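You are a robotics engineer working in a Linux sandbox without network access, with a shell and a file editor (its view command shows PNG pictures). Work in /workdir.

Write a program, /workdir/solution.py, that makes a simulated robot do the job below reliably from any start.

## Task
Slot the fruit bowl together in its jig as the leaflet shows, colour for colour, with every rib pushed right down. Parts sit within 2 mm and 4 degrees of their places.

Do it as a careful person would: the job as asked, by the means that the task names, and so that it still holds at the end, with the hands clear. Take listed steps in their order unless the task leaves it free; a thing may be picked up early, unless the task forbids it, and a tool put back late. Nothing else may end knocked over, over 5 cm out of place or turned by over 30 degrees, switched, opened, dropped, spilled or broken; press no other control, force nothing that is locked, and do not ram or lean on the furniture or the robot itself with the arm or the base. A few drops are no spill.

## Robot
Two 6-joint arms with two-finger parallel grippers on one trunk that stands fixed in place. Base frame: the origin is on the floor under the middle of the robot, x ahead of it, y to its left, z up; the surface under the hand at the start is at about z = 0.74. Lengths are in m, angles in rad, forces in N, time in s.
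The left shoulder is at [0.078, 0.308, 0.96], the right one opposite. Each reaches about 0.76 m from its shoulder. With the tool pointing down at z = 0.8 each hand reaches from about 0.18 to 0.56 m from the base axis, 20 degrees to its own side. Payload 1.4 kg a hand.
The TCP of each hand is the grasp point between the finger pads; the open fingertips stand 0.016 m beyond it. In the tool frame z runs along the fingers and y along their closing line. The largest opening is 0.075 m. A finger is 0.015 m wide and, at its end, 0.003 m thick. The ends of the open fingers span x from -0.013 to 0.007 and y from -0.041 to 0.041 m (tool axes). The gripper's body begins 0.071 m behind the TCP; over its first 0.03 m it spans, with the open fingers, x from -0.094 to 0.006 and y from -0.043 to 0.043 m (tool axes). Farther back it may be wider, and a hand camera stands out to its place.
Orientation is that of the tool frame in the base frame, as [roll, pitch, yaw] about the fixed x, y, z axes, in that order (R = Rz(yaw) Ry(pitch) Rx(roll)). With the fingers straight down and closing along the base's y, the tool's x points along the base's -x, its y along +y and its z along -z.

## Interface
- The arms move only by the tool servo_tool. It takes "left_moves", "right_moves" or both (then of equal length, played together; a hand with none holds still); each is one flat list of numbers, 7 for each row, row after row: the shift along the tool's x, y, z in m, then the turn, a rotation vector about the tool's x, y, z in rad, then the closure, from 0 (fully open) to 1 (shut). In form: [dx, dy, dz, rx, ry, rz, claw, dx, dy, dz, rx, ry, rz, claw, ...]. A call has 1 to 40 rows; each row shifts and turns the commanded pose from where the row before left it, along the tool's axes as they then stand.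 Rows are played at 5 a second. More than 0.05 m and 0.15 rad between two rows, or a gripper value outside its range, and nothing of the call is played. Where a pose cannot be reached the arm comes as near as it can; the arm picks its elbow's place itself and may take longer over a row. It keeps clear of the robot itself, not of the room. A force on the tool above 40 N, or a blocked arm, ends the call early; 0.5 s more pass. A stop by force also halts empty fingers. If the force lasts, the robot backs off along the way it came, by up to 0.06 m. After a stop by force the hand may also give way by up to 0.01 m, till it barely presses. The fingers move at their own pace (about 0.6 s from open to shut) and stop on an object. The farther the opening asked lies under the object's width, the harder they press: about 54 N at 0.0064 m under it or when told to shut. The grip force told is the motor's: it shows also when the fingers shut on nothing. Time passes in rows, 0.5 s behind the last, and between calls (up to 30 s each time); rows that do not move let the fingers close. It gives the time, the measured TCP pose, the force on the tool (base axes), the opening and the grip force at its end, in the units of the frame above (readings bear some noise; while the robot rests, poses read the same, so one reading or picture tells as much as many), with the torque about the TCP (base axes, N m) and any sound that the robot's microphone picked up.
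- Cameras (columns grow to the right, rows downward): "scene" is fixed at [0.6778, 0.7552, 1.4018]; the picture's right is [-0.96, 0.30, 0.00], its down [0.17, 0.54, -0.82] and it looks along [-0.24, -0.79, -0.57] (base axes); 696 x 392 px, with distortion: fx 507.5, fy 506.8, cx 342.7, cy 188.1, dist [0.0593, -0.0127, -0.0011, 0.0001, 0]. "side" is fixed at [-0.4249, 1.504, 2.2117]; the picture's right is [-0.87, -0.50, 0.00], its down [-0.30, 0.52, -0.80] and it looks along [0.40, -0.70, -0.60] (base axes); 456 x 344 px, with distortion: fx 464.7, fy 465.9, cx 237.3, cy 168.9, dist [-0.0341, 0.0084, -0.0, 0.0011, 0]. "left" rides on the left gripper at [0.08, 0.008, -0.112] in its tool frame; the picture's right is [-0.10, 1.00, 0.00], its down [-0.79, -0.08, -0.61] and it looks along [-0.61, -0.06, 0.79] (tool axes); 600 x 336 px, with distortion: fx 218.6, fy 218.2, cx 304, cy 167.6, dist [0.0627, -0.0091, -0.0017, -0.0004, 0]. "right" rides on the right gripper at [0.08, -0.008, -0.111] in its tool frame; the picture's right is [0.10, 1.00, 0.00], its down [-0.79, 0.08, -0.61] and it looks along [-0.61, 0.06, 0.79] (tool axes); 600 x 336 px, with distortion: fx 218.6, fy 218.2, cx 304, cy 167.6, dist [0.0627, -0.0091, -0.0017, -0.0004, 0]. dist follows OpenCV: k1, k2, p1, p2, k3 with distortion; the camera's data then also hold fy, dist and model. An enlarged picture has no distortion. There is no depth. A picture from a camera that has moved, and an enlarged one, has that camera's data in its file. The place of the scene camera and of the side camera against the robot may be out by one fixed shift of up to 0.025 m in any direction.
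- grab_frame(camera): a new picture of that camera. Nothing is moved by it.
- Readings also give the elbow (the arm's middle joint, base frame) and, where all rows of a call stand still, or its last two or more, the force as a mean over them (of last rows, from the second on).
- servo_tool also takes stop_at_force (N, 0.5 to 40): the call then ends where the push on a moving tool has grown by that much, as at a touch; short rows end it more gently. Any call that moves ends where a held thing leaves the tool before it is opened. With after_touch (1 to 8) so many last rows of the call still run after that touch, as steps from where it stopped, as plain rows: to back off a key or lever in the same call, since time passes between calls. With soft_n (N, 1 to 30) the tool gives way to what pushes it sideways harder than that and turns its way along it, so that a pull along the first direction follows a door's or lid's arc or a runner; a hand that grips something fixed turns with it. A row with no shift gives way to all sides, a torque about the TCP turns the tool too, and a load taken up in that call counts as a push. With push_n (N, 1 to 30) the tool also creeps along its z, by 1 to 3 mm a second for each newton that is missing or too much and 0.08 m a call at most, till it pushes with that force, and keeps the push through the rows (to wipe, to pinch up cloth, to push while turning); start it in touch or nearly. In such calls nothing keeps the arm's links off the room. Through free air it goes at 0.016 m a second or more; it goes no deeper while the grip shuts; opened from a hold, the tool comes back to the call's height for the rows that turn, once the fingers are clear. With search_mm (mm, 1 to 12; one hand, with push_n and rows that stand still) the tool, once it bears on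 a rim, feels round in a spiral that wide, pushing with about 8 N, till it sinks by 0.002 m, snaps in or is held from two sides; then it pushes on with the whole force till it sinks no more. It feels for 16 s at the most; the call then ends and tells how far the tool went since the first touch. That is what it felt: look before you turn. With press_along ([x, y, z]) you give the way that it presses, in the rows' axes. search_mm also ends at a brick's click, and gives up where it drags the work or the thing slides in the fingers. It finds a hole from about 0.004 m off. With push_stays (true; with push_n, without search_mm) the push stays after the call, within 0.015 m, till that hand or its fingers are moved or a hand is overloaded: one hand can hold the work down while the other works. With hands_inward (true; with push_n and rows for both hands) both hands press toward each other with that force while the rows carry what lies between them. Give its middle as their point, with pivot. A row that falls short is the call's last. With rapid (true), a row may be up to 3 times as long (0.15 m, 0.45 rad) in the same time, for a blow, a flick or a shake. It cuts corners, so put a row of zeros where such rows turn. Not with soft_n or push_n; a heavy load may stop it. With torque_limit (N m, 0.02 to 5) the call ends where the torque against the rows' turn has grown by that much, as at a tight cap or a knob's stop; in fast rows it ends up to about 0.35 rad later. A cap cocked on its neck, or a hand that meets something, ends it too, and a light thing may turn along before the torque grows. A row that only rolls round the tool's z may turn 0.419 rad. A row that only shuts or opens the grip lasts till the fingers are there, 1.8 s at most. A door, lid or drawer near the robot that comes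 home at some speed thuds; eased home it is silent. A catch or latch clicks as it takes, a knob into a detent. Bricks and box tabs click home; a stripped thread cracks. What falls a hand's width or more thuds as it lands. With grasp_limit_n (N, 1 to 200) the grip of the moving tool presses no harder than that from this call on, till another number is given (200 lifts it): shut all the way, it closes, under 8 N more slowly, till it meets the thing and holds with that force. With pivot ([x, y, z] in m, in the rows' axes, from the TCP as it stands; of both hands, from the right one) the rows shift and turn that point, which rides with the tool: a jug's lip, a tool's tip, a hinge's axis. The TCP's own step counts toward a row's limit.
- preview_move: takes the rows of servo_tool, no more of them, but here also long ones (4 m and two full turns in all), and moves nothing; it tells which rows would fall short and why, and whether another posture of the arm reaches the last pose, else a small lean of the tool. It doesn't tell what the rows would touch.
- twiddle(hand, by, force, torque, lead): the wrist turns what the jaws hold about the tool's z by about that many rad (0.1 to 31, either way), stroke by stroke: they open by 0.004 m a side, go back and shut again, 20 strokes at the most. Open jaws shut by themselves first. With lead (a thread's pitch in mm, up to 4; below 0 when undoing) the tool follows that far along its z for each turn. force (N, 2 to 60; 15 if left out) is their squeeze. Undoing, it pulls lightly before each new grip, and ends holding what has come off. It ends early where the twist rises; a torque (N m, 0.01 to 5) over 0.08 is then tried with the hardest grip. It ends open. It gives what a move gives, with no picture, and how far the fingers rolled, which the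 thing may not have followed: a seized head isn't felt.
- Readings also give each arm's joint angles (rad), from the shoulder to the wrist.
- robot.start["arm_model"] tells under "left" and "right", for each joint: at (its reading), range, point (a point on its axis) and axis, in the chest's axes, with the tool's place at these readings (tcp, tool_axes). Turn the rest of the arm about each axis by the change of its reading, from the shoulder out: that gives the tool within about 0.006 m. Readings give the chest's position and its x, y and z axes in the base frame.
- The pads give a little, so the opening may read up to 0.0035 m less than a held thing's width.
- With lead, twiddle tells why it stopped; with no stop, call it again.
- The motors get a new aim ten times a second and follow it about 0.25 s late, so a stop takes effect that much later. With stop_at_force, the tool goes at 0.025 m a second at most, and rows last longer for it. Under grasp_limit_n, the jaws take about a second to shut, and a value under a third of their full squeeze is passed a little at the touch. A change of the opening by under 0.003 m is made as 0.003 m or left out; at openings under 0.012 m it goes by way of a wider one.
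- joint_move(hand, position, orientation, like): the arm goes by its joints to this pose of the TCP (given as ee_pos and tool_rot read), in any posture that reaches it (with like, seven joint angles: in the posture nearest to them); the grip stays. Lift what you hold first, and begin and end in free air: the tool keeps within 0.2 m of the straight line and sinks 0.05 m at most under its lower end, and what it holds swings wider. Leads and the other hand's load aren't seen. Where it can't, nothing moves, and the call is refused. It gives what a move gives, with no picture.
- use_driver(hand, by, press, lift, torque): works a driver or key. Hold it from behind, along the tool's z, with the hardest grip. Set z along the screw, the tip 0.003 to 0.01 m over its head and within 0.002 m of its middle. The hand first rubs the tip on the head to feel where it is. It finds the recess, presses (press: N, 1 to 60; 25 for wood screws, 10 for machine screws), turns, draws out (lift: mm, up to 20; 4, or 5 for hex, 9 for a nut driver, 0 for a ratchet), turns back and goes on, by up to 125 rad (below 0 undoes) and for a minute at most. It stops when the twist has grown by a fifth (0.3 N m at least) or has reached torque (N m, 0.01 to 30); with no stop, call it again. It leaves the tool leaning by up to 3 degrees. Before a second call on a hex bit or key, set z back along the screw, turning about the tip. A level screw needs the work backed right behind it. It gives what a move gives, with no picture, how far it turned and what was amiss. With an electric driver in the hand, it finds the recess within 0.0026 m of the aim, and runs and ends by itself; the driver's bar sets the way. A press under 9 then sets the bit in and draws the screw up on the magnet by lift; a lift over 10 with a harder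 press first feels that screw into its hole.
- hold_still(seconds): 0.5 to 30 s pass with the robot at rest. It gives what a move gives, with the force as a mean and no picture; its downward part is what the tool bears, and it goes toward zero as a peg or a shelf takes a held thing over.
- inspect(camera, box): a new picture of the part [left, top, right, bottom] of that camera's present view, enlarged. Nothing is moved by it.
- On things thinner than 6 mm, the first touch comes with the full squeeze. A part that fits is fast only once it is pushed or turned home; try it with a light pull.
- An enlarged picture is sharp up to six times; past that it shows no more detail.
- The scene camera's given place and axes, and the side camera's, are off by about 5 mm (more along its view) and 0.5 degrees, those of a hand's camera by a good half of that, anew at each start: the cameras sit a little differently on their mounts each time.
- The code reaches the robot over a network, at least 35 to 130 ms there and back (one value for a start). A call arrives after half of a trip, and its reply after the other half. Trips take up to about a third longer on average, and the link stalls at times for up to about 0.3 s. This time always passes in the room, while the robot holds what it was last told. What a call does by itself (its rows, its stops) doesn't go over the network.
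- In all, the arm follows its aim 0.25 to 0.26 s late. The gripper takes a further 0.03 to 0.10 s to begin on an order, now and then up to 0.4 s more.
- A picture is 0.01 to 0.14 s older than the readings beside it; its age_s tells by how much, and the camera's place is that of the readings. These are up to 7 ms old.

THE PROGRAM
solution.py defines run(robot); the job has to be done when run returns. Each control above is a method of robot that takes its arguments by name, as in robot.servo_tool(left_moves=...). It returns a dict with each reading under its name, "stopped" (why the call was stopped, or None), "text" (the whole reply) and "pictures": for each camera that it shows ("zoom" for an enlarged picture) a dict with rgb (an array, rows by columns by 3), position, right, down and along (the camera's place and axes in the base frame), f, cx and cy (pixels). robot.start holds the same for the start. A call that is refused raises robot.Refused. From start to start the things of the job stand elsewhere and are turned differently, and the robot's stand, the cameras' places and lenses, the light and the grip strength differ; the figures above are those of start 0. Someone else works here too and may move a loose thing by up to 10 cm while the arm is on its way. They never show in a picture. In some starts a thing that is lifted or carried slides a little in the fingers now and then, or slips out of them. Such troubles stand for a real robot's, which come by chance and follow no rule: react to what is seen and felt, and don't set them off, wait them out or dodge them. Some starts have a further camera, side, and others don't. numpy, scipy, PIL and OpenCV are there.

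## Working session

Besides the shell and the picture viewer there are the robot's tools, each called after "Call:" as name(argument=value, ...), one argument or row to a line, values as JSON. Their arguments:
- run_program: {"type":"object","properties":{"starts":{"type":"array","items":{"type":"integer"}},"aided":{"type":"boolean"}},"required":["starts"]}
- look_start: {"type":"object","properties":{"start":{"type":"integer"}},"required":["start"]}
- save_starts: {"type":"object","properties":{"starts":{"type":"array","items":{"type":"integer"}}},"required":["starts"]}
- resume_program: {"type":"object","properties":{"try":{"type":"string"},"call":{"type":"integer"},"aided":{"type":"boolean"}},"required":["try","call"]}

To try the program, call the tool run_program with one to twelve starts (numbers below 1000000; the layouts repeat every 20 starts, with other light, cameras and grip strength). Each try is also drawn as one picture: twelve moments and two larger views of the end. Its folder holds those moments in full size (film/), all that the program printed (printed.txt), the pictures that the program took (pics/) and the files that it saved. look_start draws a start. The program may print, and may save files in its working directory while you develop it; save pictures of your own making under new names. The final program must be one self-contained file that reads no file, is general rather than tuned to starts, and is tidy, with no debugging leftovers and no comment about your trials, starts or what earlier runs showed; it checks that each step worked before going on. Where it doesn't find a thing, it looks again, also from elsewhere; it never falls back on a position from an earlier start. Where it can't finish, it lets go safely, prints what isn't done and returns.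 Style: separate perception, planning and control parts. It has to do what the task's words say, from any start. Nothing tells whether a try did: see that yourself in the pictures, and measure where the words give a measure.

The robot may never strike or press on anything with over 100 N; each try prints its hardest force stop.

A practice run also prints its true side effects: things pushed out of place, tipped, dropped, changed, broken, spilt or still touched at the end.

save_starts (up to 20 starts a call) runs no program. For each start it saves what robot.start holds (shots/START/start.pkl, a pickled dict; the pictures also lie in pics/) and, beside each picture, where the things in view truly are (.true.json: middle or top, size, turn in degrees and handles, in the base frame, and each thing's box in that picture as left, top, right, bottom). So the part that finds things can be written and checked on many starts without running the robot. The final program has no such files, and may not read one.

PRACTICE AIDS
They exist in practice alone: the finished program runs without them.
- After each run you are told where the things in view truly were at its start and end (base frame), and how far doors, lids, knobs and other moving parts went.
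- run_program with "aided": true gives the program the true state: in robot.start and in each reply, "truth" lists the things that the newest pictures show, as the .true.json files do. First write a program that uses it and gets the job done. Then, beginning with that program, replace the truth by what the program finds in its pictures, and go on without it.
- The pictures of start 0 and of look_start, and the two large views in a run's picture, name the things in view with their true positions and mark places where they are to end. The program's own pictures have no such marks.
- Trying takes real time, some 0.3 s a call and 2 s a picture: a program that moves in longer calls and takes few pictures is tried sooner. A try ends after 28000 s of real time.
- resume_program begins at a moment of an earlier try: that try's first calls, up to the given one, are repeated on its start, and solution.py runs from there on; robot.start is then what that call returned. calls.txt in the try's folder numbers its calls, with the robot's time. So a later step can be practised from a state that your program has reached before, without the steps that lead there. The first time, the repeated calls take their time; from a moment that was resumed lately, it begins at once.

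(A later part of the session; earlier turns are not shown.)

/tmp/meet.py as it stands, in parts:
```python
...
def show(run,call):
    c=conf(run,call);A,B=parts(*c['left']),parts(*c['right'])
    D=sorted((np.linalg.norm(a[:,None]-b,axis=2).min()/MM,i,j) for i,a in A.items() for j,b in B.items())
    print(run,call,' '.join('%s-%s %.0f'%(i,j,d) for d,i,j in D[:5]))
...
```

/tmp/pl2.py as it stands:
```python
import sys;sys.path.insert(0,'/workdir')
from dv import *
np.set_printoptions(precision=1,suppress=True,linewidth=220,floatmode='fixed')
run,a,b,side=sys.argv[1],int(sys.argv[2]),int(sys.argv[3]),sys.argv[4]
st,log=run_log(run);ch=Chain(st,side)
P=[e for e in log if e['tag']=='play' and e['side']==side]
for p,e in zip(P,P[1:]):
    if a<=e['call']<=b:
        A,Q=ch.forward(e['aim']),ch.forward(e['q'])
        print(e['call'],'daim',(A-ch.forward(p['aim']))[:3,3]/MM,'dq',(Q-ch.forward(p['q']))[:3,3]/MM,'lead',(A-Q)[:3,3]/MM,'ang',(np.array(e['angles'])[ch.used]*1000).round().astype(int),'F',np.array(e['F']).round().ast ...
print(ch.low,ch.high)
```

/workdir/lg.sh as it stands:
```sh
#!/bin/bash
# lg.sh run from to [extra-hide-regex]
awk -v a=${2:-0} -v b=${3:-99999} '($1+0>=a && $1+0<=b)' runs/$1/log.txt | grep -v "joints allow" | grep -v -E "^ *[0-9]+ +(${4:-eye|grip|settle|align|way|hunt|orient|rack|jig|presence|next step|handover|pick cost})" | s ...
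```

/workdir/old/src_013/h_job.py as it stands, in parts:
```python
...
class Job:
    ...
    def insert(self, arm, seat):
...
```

```bash
cd /workdir && ./lg.sh 021_start133 1274 1300 'way|settle' 170 | head -30; ls runs/021_start133/look12[789]* runs/021_start133/film | tr '\n' ' '; ./lg.sh 021_start121 640 790 'way|settle|eye|grip' 150 | head -60
```

```text
1274 eye left [-0.2 0.2 0.0 0.0 0.0 0.0] sup 0.74
1274 eye right [-0.4 -0.5 0.7 0.0 -0.0 0.0] sup 0.81
1274 grip [-0.0 -0.3 -0.0 -0.1 0.0 -0.1] sup [0.62, 0.58] doubt [0.4 0.3 0.3 0.4 0.2 0.3]
1274 align [ 2.3 0.3 1.2 -0.1 0.3 -0.1]
1279 eye left [ 0.2 -0.0 0.0 0.0 -0.0 0.0] sup 0.75
1279 eye right [-0.3 0.1 0.1 -0.1 -0.0 0.0] sup 0.81
1279 grip [ 0.2 0.0 -0.0 -0.0 -0.0 -0.0] sup [0.68, 0.59] doubt [0.3 0.3 0.2 0.4 0.2 0.3]
1279 align [ 0.3 0.4 1.4 0.0 0.9 -0.1]
1282 hunt [70.0 70.4 65.8 68.0] [-1.0 0.6 -3.1 0.4 1.8 0.6]
1282 slid [-1.6 0.4 -6.6 0.7 2.5 0.4]
1282 eye left [-0.1 0.3 0.2 0.1 -0.0 -0.0] sup 0.76
1282 eye right [-0.3 0.4 -0.1 0.1 0.1 0.0] sup 0.82
1282 grip [-0.1 -0.0 0.0 -0.3 0.1 -0.3] sup [0.75, 0.56] doubt [0.3 0.3 0.2 0.4 0.2 0.2]
1282 down 1 low 11 [-0.4 0.6 14.0 0.5 2.9 -0.1]
1285 orient left [0.32, 0.23, 0.1, 0.18] [-0.6 0.5 0.1 0.1 0.1 0.1]
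1285 TROUBLE the pictures don't show what was expected
1287 next step 8.0 right [-33.6 -0.1 40.8]
1287 SET IN lean 0.0 [ 67.5 94.2 103.5 76.1 188.9 63.9]
1291 orient left [0.27, 0.23, 0.27, 0.14] [-0.7 0.8 0.1 0.1 0.1 -0.0]
1291 TROUBLE the pictures don't show what was expected
1293 next step 8.0 right [-33.6 -0.1 40.8]
1293 SET IN lean 0.0 [ 67.5 94.2 103.5 76.1 188.9 63.9]
1297 orient left [0.29, 0.23, 0.2, 0.16] [-0.6 -0.0 0.0 -0.0 0.1 0.0]
1297 TROUBLE the pictures don't show what was expected
1299 next step 8.0 right [-33.6 -0.1 40.8]
1299 SET IN lean 0.0 [ 67.6 94.2 103.5 76.1 189.0 63.9]
runs/021_start133/look1271.jpg runs/021_start133/look1274.jpg runs/021_start133/look1279.jpg runs/021_start133/look1282.jpg  runs/021_start133/film: 00_0s.png 01_53s.png 02_104s.png 03_164s.png 04_265s.png 05_415s.png 06_640s.png 07_836s.png 08_1035s.png 09_1214s.png 10_1496s.png 11_1839s.png  640 grasp right [ 0.7 -0.2 0.5 -0.1 0.2 0.0] width 6 6
 641 next step 5.4 right [-0.6 0.0 23.9]
 641 SET IN lean 0.0 [ 30.6 84.8 126.6 76.3 167.5 33.4]
 650 align [-1.3 -1.1 -1.3 0.7 0.7 -0.0]
 654 hunt [56.5 53.8 53.8 54.9] [-0.8 1.7 1.2 2.7 -0.6 -0.4]
 654 slid [-0.7 2.0 1.3 3.0 -0.6 -0.3]
 654 align [-0.5 2.6 0.2 4.2 -0.3 -0.2]
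 659 align [ 0.1 0.1 0.7 1.0 -0.2 -0.1]
 662 align [ 4.4 2.4 11.7 0.8 -0.9 0.1]
 667 align [ 5.0 1.9 10.4 0.1 -0.8 0.1]
 672 hunt [53.2 53.2 60.3 52.6] [-0.1 0.2 0.1 0.4 0.1 -0.1]
 672 slid [-0.4 0.4 0.3 0.6 0.5 -0.2]
 672 align [ 4.2 2.1 9.6 1.2 -0.8 -0.4]
 677 hunt [51.2 51.0 52.0 32.4] [-0.1 0.2 0.1 0.3 0.0 -0.0]
 677 slid [-0.2 0.0 -0.1 0.5 0.1 -0.4]
 677 align [ 4.3 1.9 8.1 1.8 -0.5 -0.9]
 682 align [ 4.5 1.8 6.7 2.2 -0.6 -0.8]
 682 TROUBLE the short oak rib does not come into line with its slots
 684 next step 6.2 right [-0.0 -0.3 22.2]
 684 SET IN lean 0.0 [ 34.6 90.7 117.2 84.7 178.5 32.2]
 688 hunt [36.9 45.5 37.9 44.8] [17.5 0.3 0.6 1.1 0.7 -0.9]
 688 slid [15.8 0.3 0.1 0.9 2.4 -1.0]
 688 TROUBLE the short oak rib slid in the right hand
 690 next step inf right [-17.4 -0.4 21.6]
 690 handover 15.3 14.4
 694 hunt [31.2 32.9 31.3 26.6] [-2.9 -0.6 -0.6 0.0 0.7 -0.5]
 694 hunt [38.8 34.5 49.2 28.8] [-13.3 0.3 0.0 -2.8 -0.2 1.8]
 694 slid [-16.9 -0.2 -0.9 -2.7 -0.8 1.3]
 694 TROUBLE the short oak rib slid in the right hand
 696 next step 5.4 right [-0.5 -0.7 23.1]
 696 SET IN lean 0.0 [ 32.6 88.1 121.4 81.3 173.9 33.6]
 703 align [ 4.1 0.8 -0.5 -0.8 -0.2 -0.1]
 708 align [ 4.7 0.0 -1.1 -0.6 -0.5 0.6]
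 713 align [ 4.3 -0.1 -0.9 -0.5 -0.3 0.5]
 718 hunt [54.3 54.6 52.8 55.4] [-0.1 0.2 0.1 0.2 0.0 -0.0]
 718 slid [0.0 0.1 0.0 0.1 0.0 0.1]
 718 align [ 4.0 -0.1 -0.9 -0.4 -0.0 0.4]
 723 align [ 3.7 -0.2 -0.8 -0.4 0.0 0.4]
 723 TROUBLE the short oak rib does not come into line with its slots
 725 next step 5.5 right [-1.4 -0.1 23.4]
 725 SET IN lean 0.0 [ 31.4 86.1 124.2 79.1 169.6 35.1]
 729 hunt [47.6 37.5 38.4 41.5] [ 0.2 -0.6 -0.4 -0.6 0.0 -0.1]
 729 slid [-0.4 -0.9 -0.8 -0.4 0.8 -0.5]
 732 hunt [57.6 41.9 40.0 33.7] [-0.5 0.1 0.8 -1.6 -0.3 -0.2]
 732 slid [-0.5 0.3 0.8 -1.4 -0.2 -0.3]
 732 align [ 1.0 -0.4 -4.4 -1.5 0.1 -0.3]
 737 hunt [57.9 58.7 52.0 57.1] [ 0.0 -0.0 -0.0 -0.1 -0.0 -0.0]
 737 slid [ 0.7 -0.0 0.1 -0.1 -0.4 -0.1]
 737 align [ 0.3 -0.0 -1.0 -1.4 -0.3 0.0]
 740 down 1 low 5 [ 0.9 1.9 25.3 -1.0 -0.1 0.3]
 743 hunt [53.1 53.3 52.3 53.5] [ 0.0 -0.0 -0.0 0.0 -0.0 -0.0]
 743 slid [-0.5 -0.2 -0.3 -0.0 -0.0 -0.1]
 743 align [-1.3 0.1 -7.0 -0.6 0.6 0.2]
 748 hunt [57.0 55.0 57.0 57.0] [-0.0 -0.0 -0.0 -0.0 0.0 -0.0]
 748 slid [ 0.0 0.0 0.1 -0.1 -0.1 0.0]
 748 align [ 1.8 -0.1 -1.5 -0.7 -0.2 -0.1]
 753 hunt [54.0 53.4 54.0 54.2] [-0.0 -0.0 0.0 -0.0 0.0 -0.0]
 753 slid [-0.0 -0.0 -0.1 -0.0 0.0 -0.0]
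 753 align [-0.4 -0.2 -4.2 -0.7 0.4 -0.0]
 758 hunt [54.2 54.2 54.0 54.5] [-0.0 0.0 -0.0 0.0 0.0 -0.0]
```

```bash
cd /workdir && python3 - <<'E'
import cv2,numpy as np,glob
def st(fs,out,w=1200):
    ims=[cv2.imread(f) for f in fs];ims=[cv2.resize(i,(w,int(i.shape[0]*w/i.shape[1]))) for i in ims];cv2.imwrite(out,np.vstack(ims))
st(['runs/021_start121/look0650.jpg','runs/021_start121/look0654.jpg','runs/021_start121/look0667.jpg','runs/021_start121/look0708.jpg'],'/tmp/a.png')
print(sorted(glob.glob('runs/021_start133/pics/*png'))[-30:])
E
python3 /tmp/pl2.py 021_start121 641 725 right | sed 's/  */ /g' | cut -c1-130 | head -24; python3 -c "
import sys;sys.path.insert(0,'/tmp')
from meet import *
for c in (650,660,667,708): show('021_start121',c)"
```

```text
['runs/021_start133/pics/899_right.png', 'runs/021_start133/pics/914_right.png', 'runs/021_start133/pics/917_right.png', 'runs/021_start133/pics/920_right.png', 'runs/021_start133/pics/926_zoom.png', 'runs/021_start133/pics/930_right.png', 'runs/021_start133/pics/934_right.png', 'runs/021_start133/pics/940_right.png', 'runs/021_start133/pics/947_zoom.png', 'runs/021_start133/pics/948_right.png', 'runs/021_start133/pics/950_zoom.png', 'runs/021_start133/pics/951_right.png', 'runs/021_start133/pics/954_zoom.png', 'runs/021_start133/pics/955_right.png', 'runs/021_start133/pics/958_zoom.png', 'runs/021_start133/pics/959_right.png', 'runs/021_start133/pics/963_zoom.png', 'runs/021_start133/pics/964_right.png', 'runs/021_start133/pics/966_zoom.png', 'runs/021_start133/pics/967_right.png', 'runs/021_start133/pics/972_zoom.png', 'runs/021_start133/pics/973_right.png', 'runs/021_start133/pics/977_zoom.png', 'runs/021_start133/pics/978_right.png', 'runs/021_start133/pics/982_zoom.png', 'runs/021_start133/pics/983_right.png',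 'runs/021_start133/pics/987_zoom.png', 'runs/021_start133/pics/988_right.png', 'runs/021_start133/pics/995_left.png', 'runs/021_start133/pics/996_right.png']
641 daim [ 5.9 -1.7 42.8] dq [-1.8 0.9 24.4] lead [ 5.9 -1.9 11.4] ang [-293 731 1485 654 1557 -253] F [ 0 1 -2]
643 daim [ 24.1 282.5 34.0] dq [ 30.3 280.8 54.0] lead [-0.2 -0.2 -8.6] ang [ 304 796 1148 935 1669 335] F [2 1 0]
648 daim [ -0.4 0.1 -21.9] dq [ -0.8 -0.5 -22.7] lead [ 0.2 0.4 -7.7] ang [ 307 827 1182 887 1684 340] F [ 0 -1 1]
651 daim [2.8 3.9 3.4] dq [1.3 1.9 0.4] lead [ 1.7 2.3 -4.7] ang [ 309 827 1182 880 1677 340] F [2 0 1]
652 daim [ 0.8 -4.1 1.8] dq [ 0.3 -0.9 -0.0] lead [ 2.1 -0.9 -2.9] ang [ 309 827 1182 880 1684 340] F [3 1 1]
655 daim [-3.5 -0.3 1.2] dq [-0.5 -1.0 0.6] lead [-0.8 -0.2 -2.3] ang [ 328 827 1180 885 1744 344] F [1 0 0]
656 daim [1.1 0.4 0.6] dq [-0.4 -0.2 -0.3] lead [ 0.7 0.4 -1.5] ang [ 328 827 1182 885 1744 347] F [ 2 1 -1]
657 daim [ 2.1 0.4 -2.0] dq [ 1.5 0.4 -0.3] lead [ 1.3 0.5 -3.2] ang [ 326 860 1121 934 1744 347] F [-7 -3 -2]
660 daim [ -1.9 -1.0 -31.8] dq [ 3.2 2.5 -16.4] lead [ -3.8 -3.0 -18.6] ang [ 333 885 1145 878 1758 347] F [-2 -1 4]
663 daim [-2.0 -2.5 -9.5] dq [ 0.1 -0.9 -0.3] lead [ -5.9 -4.7 -27.8] ang [ 333 887 1145 878 1758 346] F [-1 0 6]
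664 daim [-0.4 -1.3 -1.9] dq [ 1.0 -1.0 -0.6] lead [ -7.3 -5.0 -29.0] ang [ 330 892 1136 883 1758 344] F [-1 -1 5]
665 daim [-0.2 -1.4 -2.8] dq [-0.1 0.3 -0.5] lead [ -7.4 -6.6 -31.3] ang [ 333 899 1126 892 1765 344] F [-5 -2 7]
668 daim [-1.9 1.1 1.7] dq [-0.9 0.3 -0.3] lead [ -8.4 -5.9 -29.3] ang [ 335 881 1161 862 1765 344] F [2 2 8]
669 daim [-0.7 0.9 -4.0] dq [ 0.1 0.2 -0.5] lead [ -9.3 -5.2 -32.8] ang [ 335 881 1161 862 1763 344] F [-1 -1 7]
670 daim [ 1.3 -0.8 1.2] dq [ 0.1 -0.4 -0.3] lead [ -8.1 -5.5 -31.3] ang [ 333 883 1161 862 1763 344] F [-3 -1 6]
673 daim [0.3 0.4 0.1] dq [ 1.2 -0.2 -0.4] lead [ -9.0 -4.9 -30.8] ang [ 333 894 1143 873 1765 342] F [-2 0 7]
674 daim [-1.2 -0.4 2.5] dq [-0.8 0.0 -0.2] lead [ -9.4 -5.2 -28.1] ang [ 333 887 1157 862 1761 339] F [1 0 7]
675 daim [-0.5 -0.1 -5.1] dq [-0.1 0.5 -0.8] lead [ -9.8 -5.8 -32.4] ang [ 333 887 1157 860 1761 339] F [-4 -1 8]
678 daim [-2.9 -1.4 2.8] dq [ 0.5 -0.1 -0.4] lead [-13.2 -7.1 -29.2] ang [ 333 892 1150 866 1761 335] F [-2 -1 6]
679 daim [3.6 1.4 3.6] dq [-0.4 0.8 0.2] lead [ -9.1 -6.5 -25.8] ang [ 333 881 1168 848 1754 330] F [5 3 8]
680 daim [-4.3 -3.0 -3.9] dq [-0.3 -0.8 -0.6] lead [-13.1 -8.6 -29.2] ang [ 332 883 1169 848 1754 328] F [-1 0 6]
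701 daim [ 9.9 6.8 23.2] dq [-0.1 -0.9 -4.6] lead [-3.1 -0.9 -1.4] ang [ 321 873 1206 810 1726 333] F [4 1 0]
704 daim [-3.7 0.2 -1.2] dq [-0.4 0.0 -0.9] lead [-6.4 -0.7 -1.7] ang [ 318 873 1208 808 1719 333] F [-1 -1 -1]
705 daim [-1.0 -1.3 -0.8] dq [-0.1 0.1 -0.0] lead [-7.2 -2.1 -2.4] ang [ 319 873 1208 810 1721 333] F [-1 -1 0]
021_start121 650 tip-cam 128 hand-cam 144 tip-tip 153 tip-hand 163 hand-hand 171
021_start121 660 tip-cam 114 hand-cam 141 tip-tip 151 tip-hand 156 hand-hand 157
021_start121 667 tip-cam 114 hand-cam 142 tip-tip 153 tip-hand 156 hand-hand 157
021_start121 708 tip-cam 107 hand-hand 133 tip-hand 138 tip-L4 139 tip-tip 140
```

View /tmp/a.png

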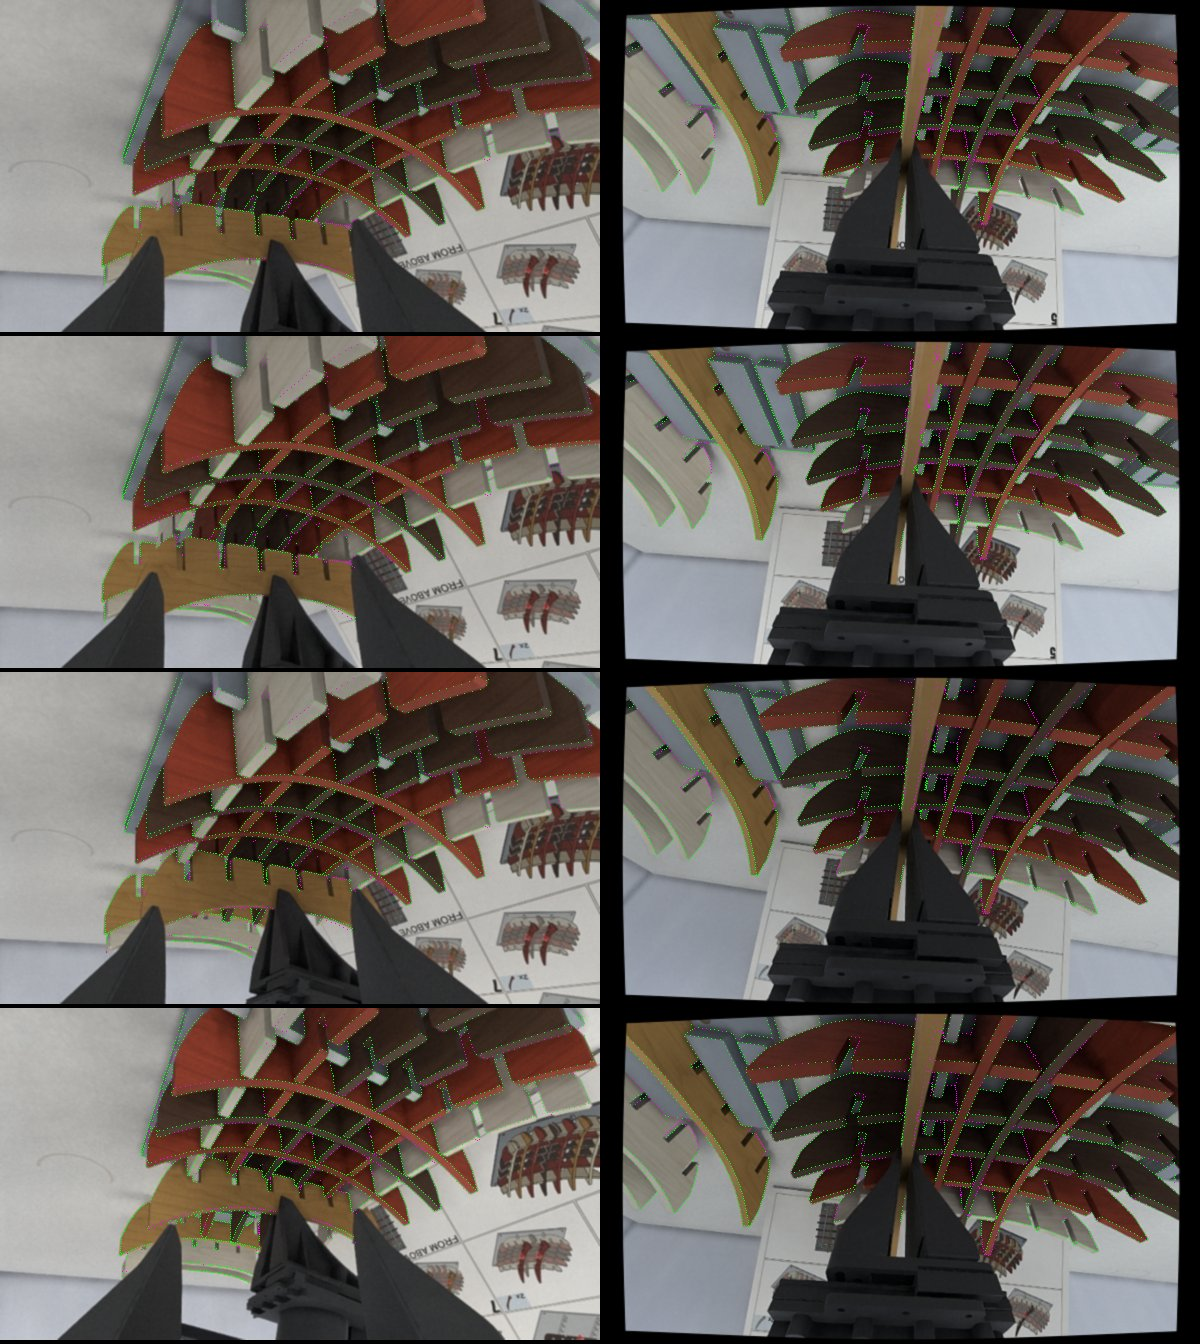

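```bash
cd /workdir && ls runs/021_start133/pics/128*png; python3 - <<'E'
import cv2,numpy as np,glob
fs=sorted(glob.glob('runs/021_start133/pics/128[0-5]*png'))[-4:]
ims=[cv2.resize(cv2.imread(f),(600,336)) for f in fs];cv2.imwrite('/tmp/a.png',np.vstack([np.hstack(ims[:2]),np.hstack(ims[2:])]))
E
```

```text
runs/021_start133/pics/1281_zoom.png
runs/021_start133/pics/1282_right.png
runs/021_start133/pics/1284_zoom.png
runs/021_start133/pics/1285_right.png
runs/021_start133/pics/1288_zoom.png
runs/021_start133/pics/1289_right.png
```

View /tmp/a.png

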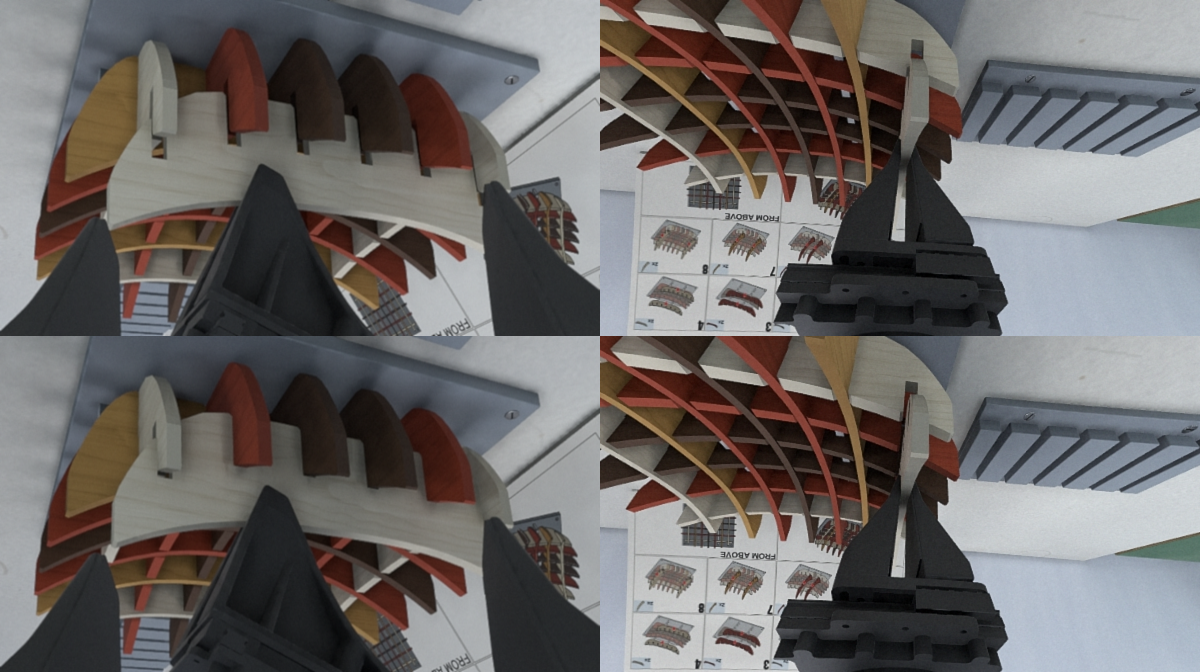

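```bash
cd /workdir && for d in runs/021_*; do grep CHECK $d/log.txt | tail -1 | sed 's/.*sup//; s/\.0//g; s/z .*//' ; done; grep -h CHECK runs/021_*/log.txt | sed 's/.*sup \[//; s/\] z.*//' | tr ' ,' '\n\n' | grep . | sort -n | head -12 | tr '\n' ' '; grep -H -E "STRAY|PRESS|DRAW OUT|PUT DOWN" runs/021_*/log.txt | sed 's/  */ /g; s/runs.021_start//; s/.log.txt//' | cut -c1-140; grep -H -E "FOUND" -A2 runs/021_*/log.txt | grep -E "FOUND|PICK" | sed 's/  */ /g; s/runs.021_start//; s/.log.txt//; s/ rib//; s/\.0\b//g' | cut -c1-120
```

```text
 [71 69 79 81 86 85 69 84 78 82 71 87 90] 
 [73 72 82 83 90 89 67 87 83 81 77 92 89] 
 [77 70 85 62] 
 [73 73 82 85 90 88 66 85 82 85 74 91 92] 
 [73 73 80 85 89 89 66 84 84 81 76 91 91] 
 [86 68 84 84 81 79 63] 
 [75 74 81 87 87 89 61 88 85 83 83 95 94] 
 [76 71 81 86 90 87 68 88 81 82 76 93 91] 
 [74 71 81 85 90 90 68 87 82 84 73 90 90] 
 [74 70 80 86 89 87 66 82 84 80 75 93 91] 
 [71 70 80 83 88 87 70 84 83 82 73 89 89] 
 [72 69 78 75 84 87 66 82 77 77 80 75] 
55.0 57.0 59.0 59.0 59.0 59.0 60.0 60.0 61.0 61.0 61.0 61.0 127: 705 DRAW OUT [ 36.8 1.8 52.5 -0.5 -10.5 -0.4]
120: 582 FOUND short oak 0.71 [ -9.8 -217.7 0.2] [ -0.2 0.2 173.6]
120- 582 PICK short oak right [-34 0 25.7] [0.42, 0, -0.91] 20 0 tool [0.42, -0.05, -0.9]
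120: 729 FOUND short maple 0.85 [-26.1 -13.2 43.4] [ 66 -2.6 -95.9]
120- 729 PICK short maple left [ 0 0 36.9] [0.42, 0, -0.91] 21 -30 tool [0.48, -0.51, -0.71]
121: 164 FOUND long walnut 0.69 [-38.7 0.3 23.3] [-90.3 -0 87]
121- 164 PICK long walnut left [-110.5 0 35.1] [0.09, 0, -1] 29 -30 tool [0.86, -0.13, -0.49]
121: 836 FOUND short oak 0.82 [ 6 -207.2 12.4] [-0.1 -0.1 -6.5]
121- 836 PICK short oak right [ 0 0 24.6] [0.42, 0, -0.91] 20 0 tool [0.42, -0.05, -0.91]
121:1000 FOUND short maple 0.80 [ -9.7 -281.2 -0.3] [ 0 0 175.4]
121-1000 PICK short maple right [-85 0 42.6] [0.77, 0, -0.64] 20 0 tool [0.76, -0.06, -0.64]
122: 347 FOUND long maple 0.88 [-45.7 102.1 64.6] [-82.9 14.5 -65.4]
122- 347 PICK long maple left [-25.5 0 34.6] [0.82, 0, -0.57] 36 45 tool [-0.04, -0.76, -0.64]
123: 220 FOUND long padauk 0.88 [-12.2 197.6 29.6] [ 81.2 -18.1 170]
123- 220 PICK long padauk left [-110.5 0 43.5] [0.5, 0, -0.87] 29 30 tool [0.19, -0.72, -0.67]
123: 345 FOUND long maple 0.87 [ -4 188.5 27.6] [ 84.7 -17.9 163.2]
123- 345 PICK long maple left [-93.5 0 45.6] [0.64, 0, -0.77] 24 15 tool [0.3, -0.84, -0.45]
124: 640 FOUND short padauk 0.74 [-2.7 33.8 24.4] [-0.1 0.1 -5.8]
124- 640 PICK short padauk left [-102 0 37.8] [0.42, 0, -0.91] 20 0 tool [0.42, -0.04, -0.91]
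125: 201 FOUND long padauk 0.79 [-48.7 61 21.9] [ 90 -11.8 -94.7]
125- 201 PICK long padauk left [51 0 24.8] [0, 0, -1] 29 -30 tool [0.85, -0.17, -0.49]
125: 366 FOUND long maple 0.86 [-85 44.9 20.9] [-54.2 -11.6 -75]
125- 366 PICK long maple left [34 0 28.9] [0.5, 0, -0.87] 29 30 tool [-0.18, -0.72, -0.67]
125: 599 FOUND short padauk 0.59 [ 45.1 -233.2 14.1] [ 88.5 9.7 -15.1]
125: 620 FOUND short padauk 0.61 [ 45.2 -233.2 13.9] [-88.5 -9.7 164.9]
125: 641 FOUND short padauk 0.61 [ 45.1 -233.2 14.1] [ 88.6 9.7 -15.1]
125: 662 FOUND short padauk 0.60 [ 45.1 -233.2 14] [-88.6 -9.7 164.9]
125: 683 FOUND short padauk 0.59 [ 45 -233.2 14.2] [-88.7 -9.7 164.9]
125: 704 FOUND short padauk 0.61 [ 44.9 -233.2 14.4] [ 88.8 9.8 -15.1]
125: 725 FOUND short padauk 0.59 [ 45 -233.2 14.2] [ 88.7 9.7 -15.1]
125: 746 FOUND short padauk 0.61 [ 45.1 -233.2 14.2] [-88.7 -9.7 164.9]
125: 767 FOUND short padauk 0.59 [ 45 -233.2 14.2] [-88.7 -9.7 164.9]
125: 788 FOUND short padauk 0.59 [ 45.2 -233.1 13.8] [-88.6 -9.7 164.9]
125: 809 FOUND short padauk 0.60 [ 44.9 -233.3 14.4] [ 88.7 9.8 -15.1]
126: 270 FOUND long padauk 0.72 [-103.2 22.7 23.8] [-114.8 -0 81.7]
126- 270 PICK long padauk right [-17 3 18] [-0, 1, -0] 50 0 tool [0.42, -0.06, -0.91]
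126:1071 FOUND short maple 0.52 [ 45.5 -174.2 8.9] [-0.2 18.2 -6]
126-1071 PICK short maple right [-34 0 41.7] [0.42, 0, -0.91] 20 0 tool [0.12, -0.02, -0.99]
127: 86 FOUND long walnut 0.83 [10.6 23.7 23.2] [89.9 -0 82.5]
127- 86 PICK long walnut right [17 5.8 15.4] [-0.64, 0.77, -0.01] 45 0 tool [0.07, 0.64, -0.77]
127: 381 FOUND long maple 0.79 [-84.7 0.1 0.2] [-0.1 0 83.7]
127: 684 FOUND short oak 0.86 [ 36.9 -31.9 52.5] [ -0.7 -10.5 -6.6]
127- 684 PICK short oak right [-34 0 25.7] [0.42, 0, -0.91] 20 0 tool [0.58, -0.08, -0.81]
128: 136 FOUND long walnut 0.80 [16.7 4.3 23.2] [-90 -0 -99.6]
128- 136 PICK long walnut right [17 6.8 15.4] [-0.5, 0.87, -0.01] 45 0 tool [0.07, 0.49, -0.87]
128: 307 FOUND long padauk 0.78 [-66.3 44.4 25.7] [ 89.7 13.4 106.6]
128- 307 PICK long padauk right [51 0.8 19.4] [-0.34, 0.94, -0.03] 53 0 tool [-0.05, 0.1, -0.99]
128: 422 FOUND long padauk 0.69 [-116.1 21.6 19.6] [-78.3 -13.7 -47.2]
128- 422 PICK long padauk right [17 7.8 18] [-0.34, 0.94, -0] 50 0 tool [0.06, 0.21, -0.98]
128: 755 FOUND short padauk 0.52 [ 43 -194.1 13.3] [42.1 10.1 -0.6]
128- 755 PICK short padauk right [-102 0 37.8] [0.5, 0, -0.87] 20 0 tool [0.39, 0.58, -0.72]
128: 919 FOUND short oak 0.77 [ 1.1 -216.3 0.7] [ -9.8 0.1 174.3]
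128- 919 PICK short oak right [-93.5 0 36.9] [0.77, 0, -0.64] 20 0 tool [0.77, 0.03, -0.63]
128:1056 FOUND short maple 0.85 [ -5.3 -259.7 12.1] [ 0 0.2 178.8]
128-1056 PICK short maple right [-85 0 42.6] [0.77, 0, -0.64] 20 0 tool [0.77, -0.02, -0.64]
129: 78 FOUND long walnut 0.75 [ -4.3 170.4 12.4] [ -0.1 0 -15.9]
129- 78 PICK long walnut left [-25.5 0 11.3] [0.57, 0, -0.82] 20 0 tool [0.55, -0.16, -0.82]
129: 525 FOUND short walnut 0.63 [ 12.6 -208.1 12.3] [ 0.6 -0.1 -7.3]
129- 525 PICK short walnut right [-102 0 47.3] [0.42, 0, -0.91] 20 0 tool [0.42, -0.05, -0.91]
129: 682 FOUND short oak 0.80 [ 20 -257.5 12.3] [ 0 -0.2 -6.1]
129- 682 PICK short oak right [ 0 0 24.6] [0.34, 0, -0.94] 20 0 tool [0.34, -0.04, -0.94]
131: 400 FOUND short walnut 0.54 [ -22 -235.3 18.2] [-69 14.4 177.5]
131- 400 PICK short walnut right [102 0 48.3] [0.26, 0, -0.97] 36 -45 tool [0.49, 0.37, -0.79]
133: 86 FOUND long walnut 0.77 [-58.4 -5.6 23.2] [-90 0.1 -73.3]
133- 86 PICK long walnut right [-17 10 15.4] [-0, 1, -0] 45 0 tool [-0, 0, -1]
133: 236 FOUND long walnut 0.80 [17 -0.2 0.1] [ 0.1 -0.1 -96.3]
133: 357 FOUND long padauk 0.74 [-68 53 37] [-102.3 12 133.9]
133- 357 PICK long padauk right [-17 0 16.1] [0.34, 0, -0.94] 36 45 tool [0.41, 0.71, -0.57]
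133: 869 FOUND short maple 0.77 [ -14.7 -313.9 0.5] [ 0.1 -0 -5.7]
133- 869 PICK short maple right [ 0 0 36.9] [0.34, 0, -0.94] 20 0 tool [0.34, -0.03, -0.94]
```

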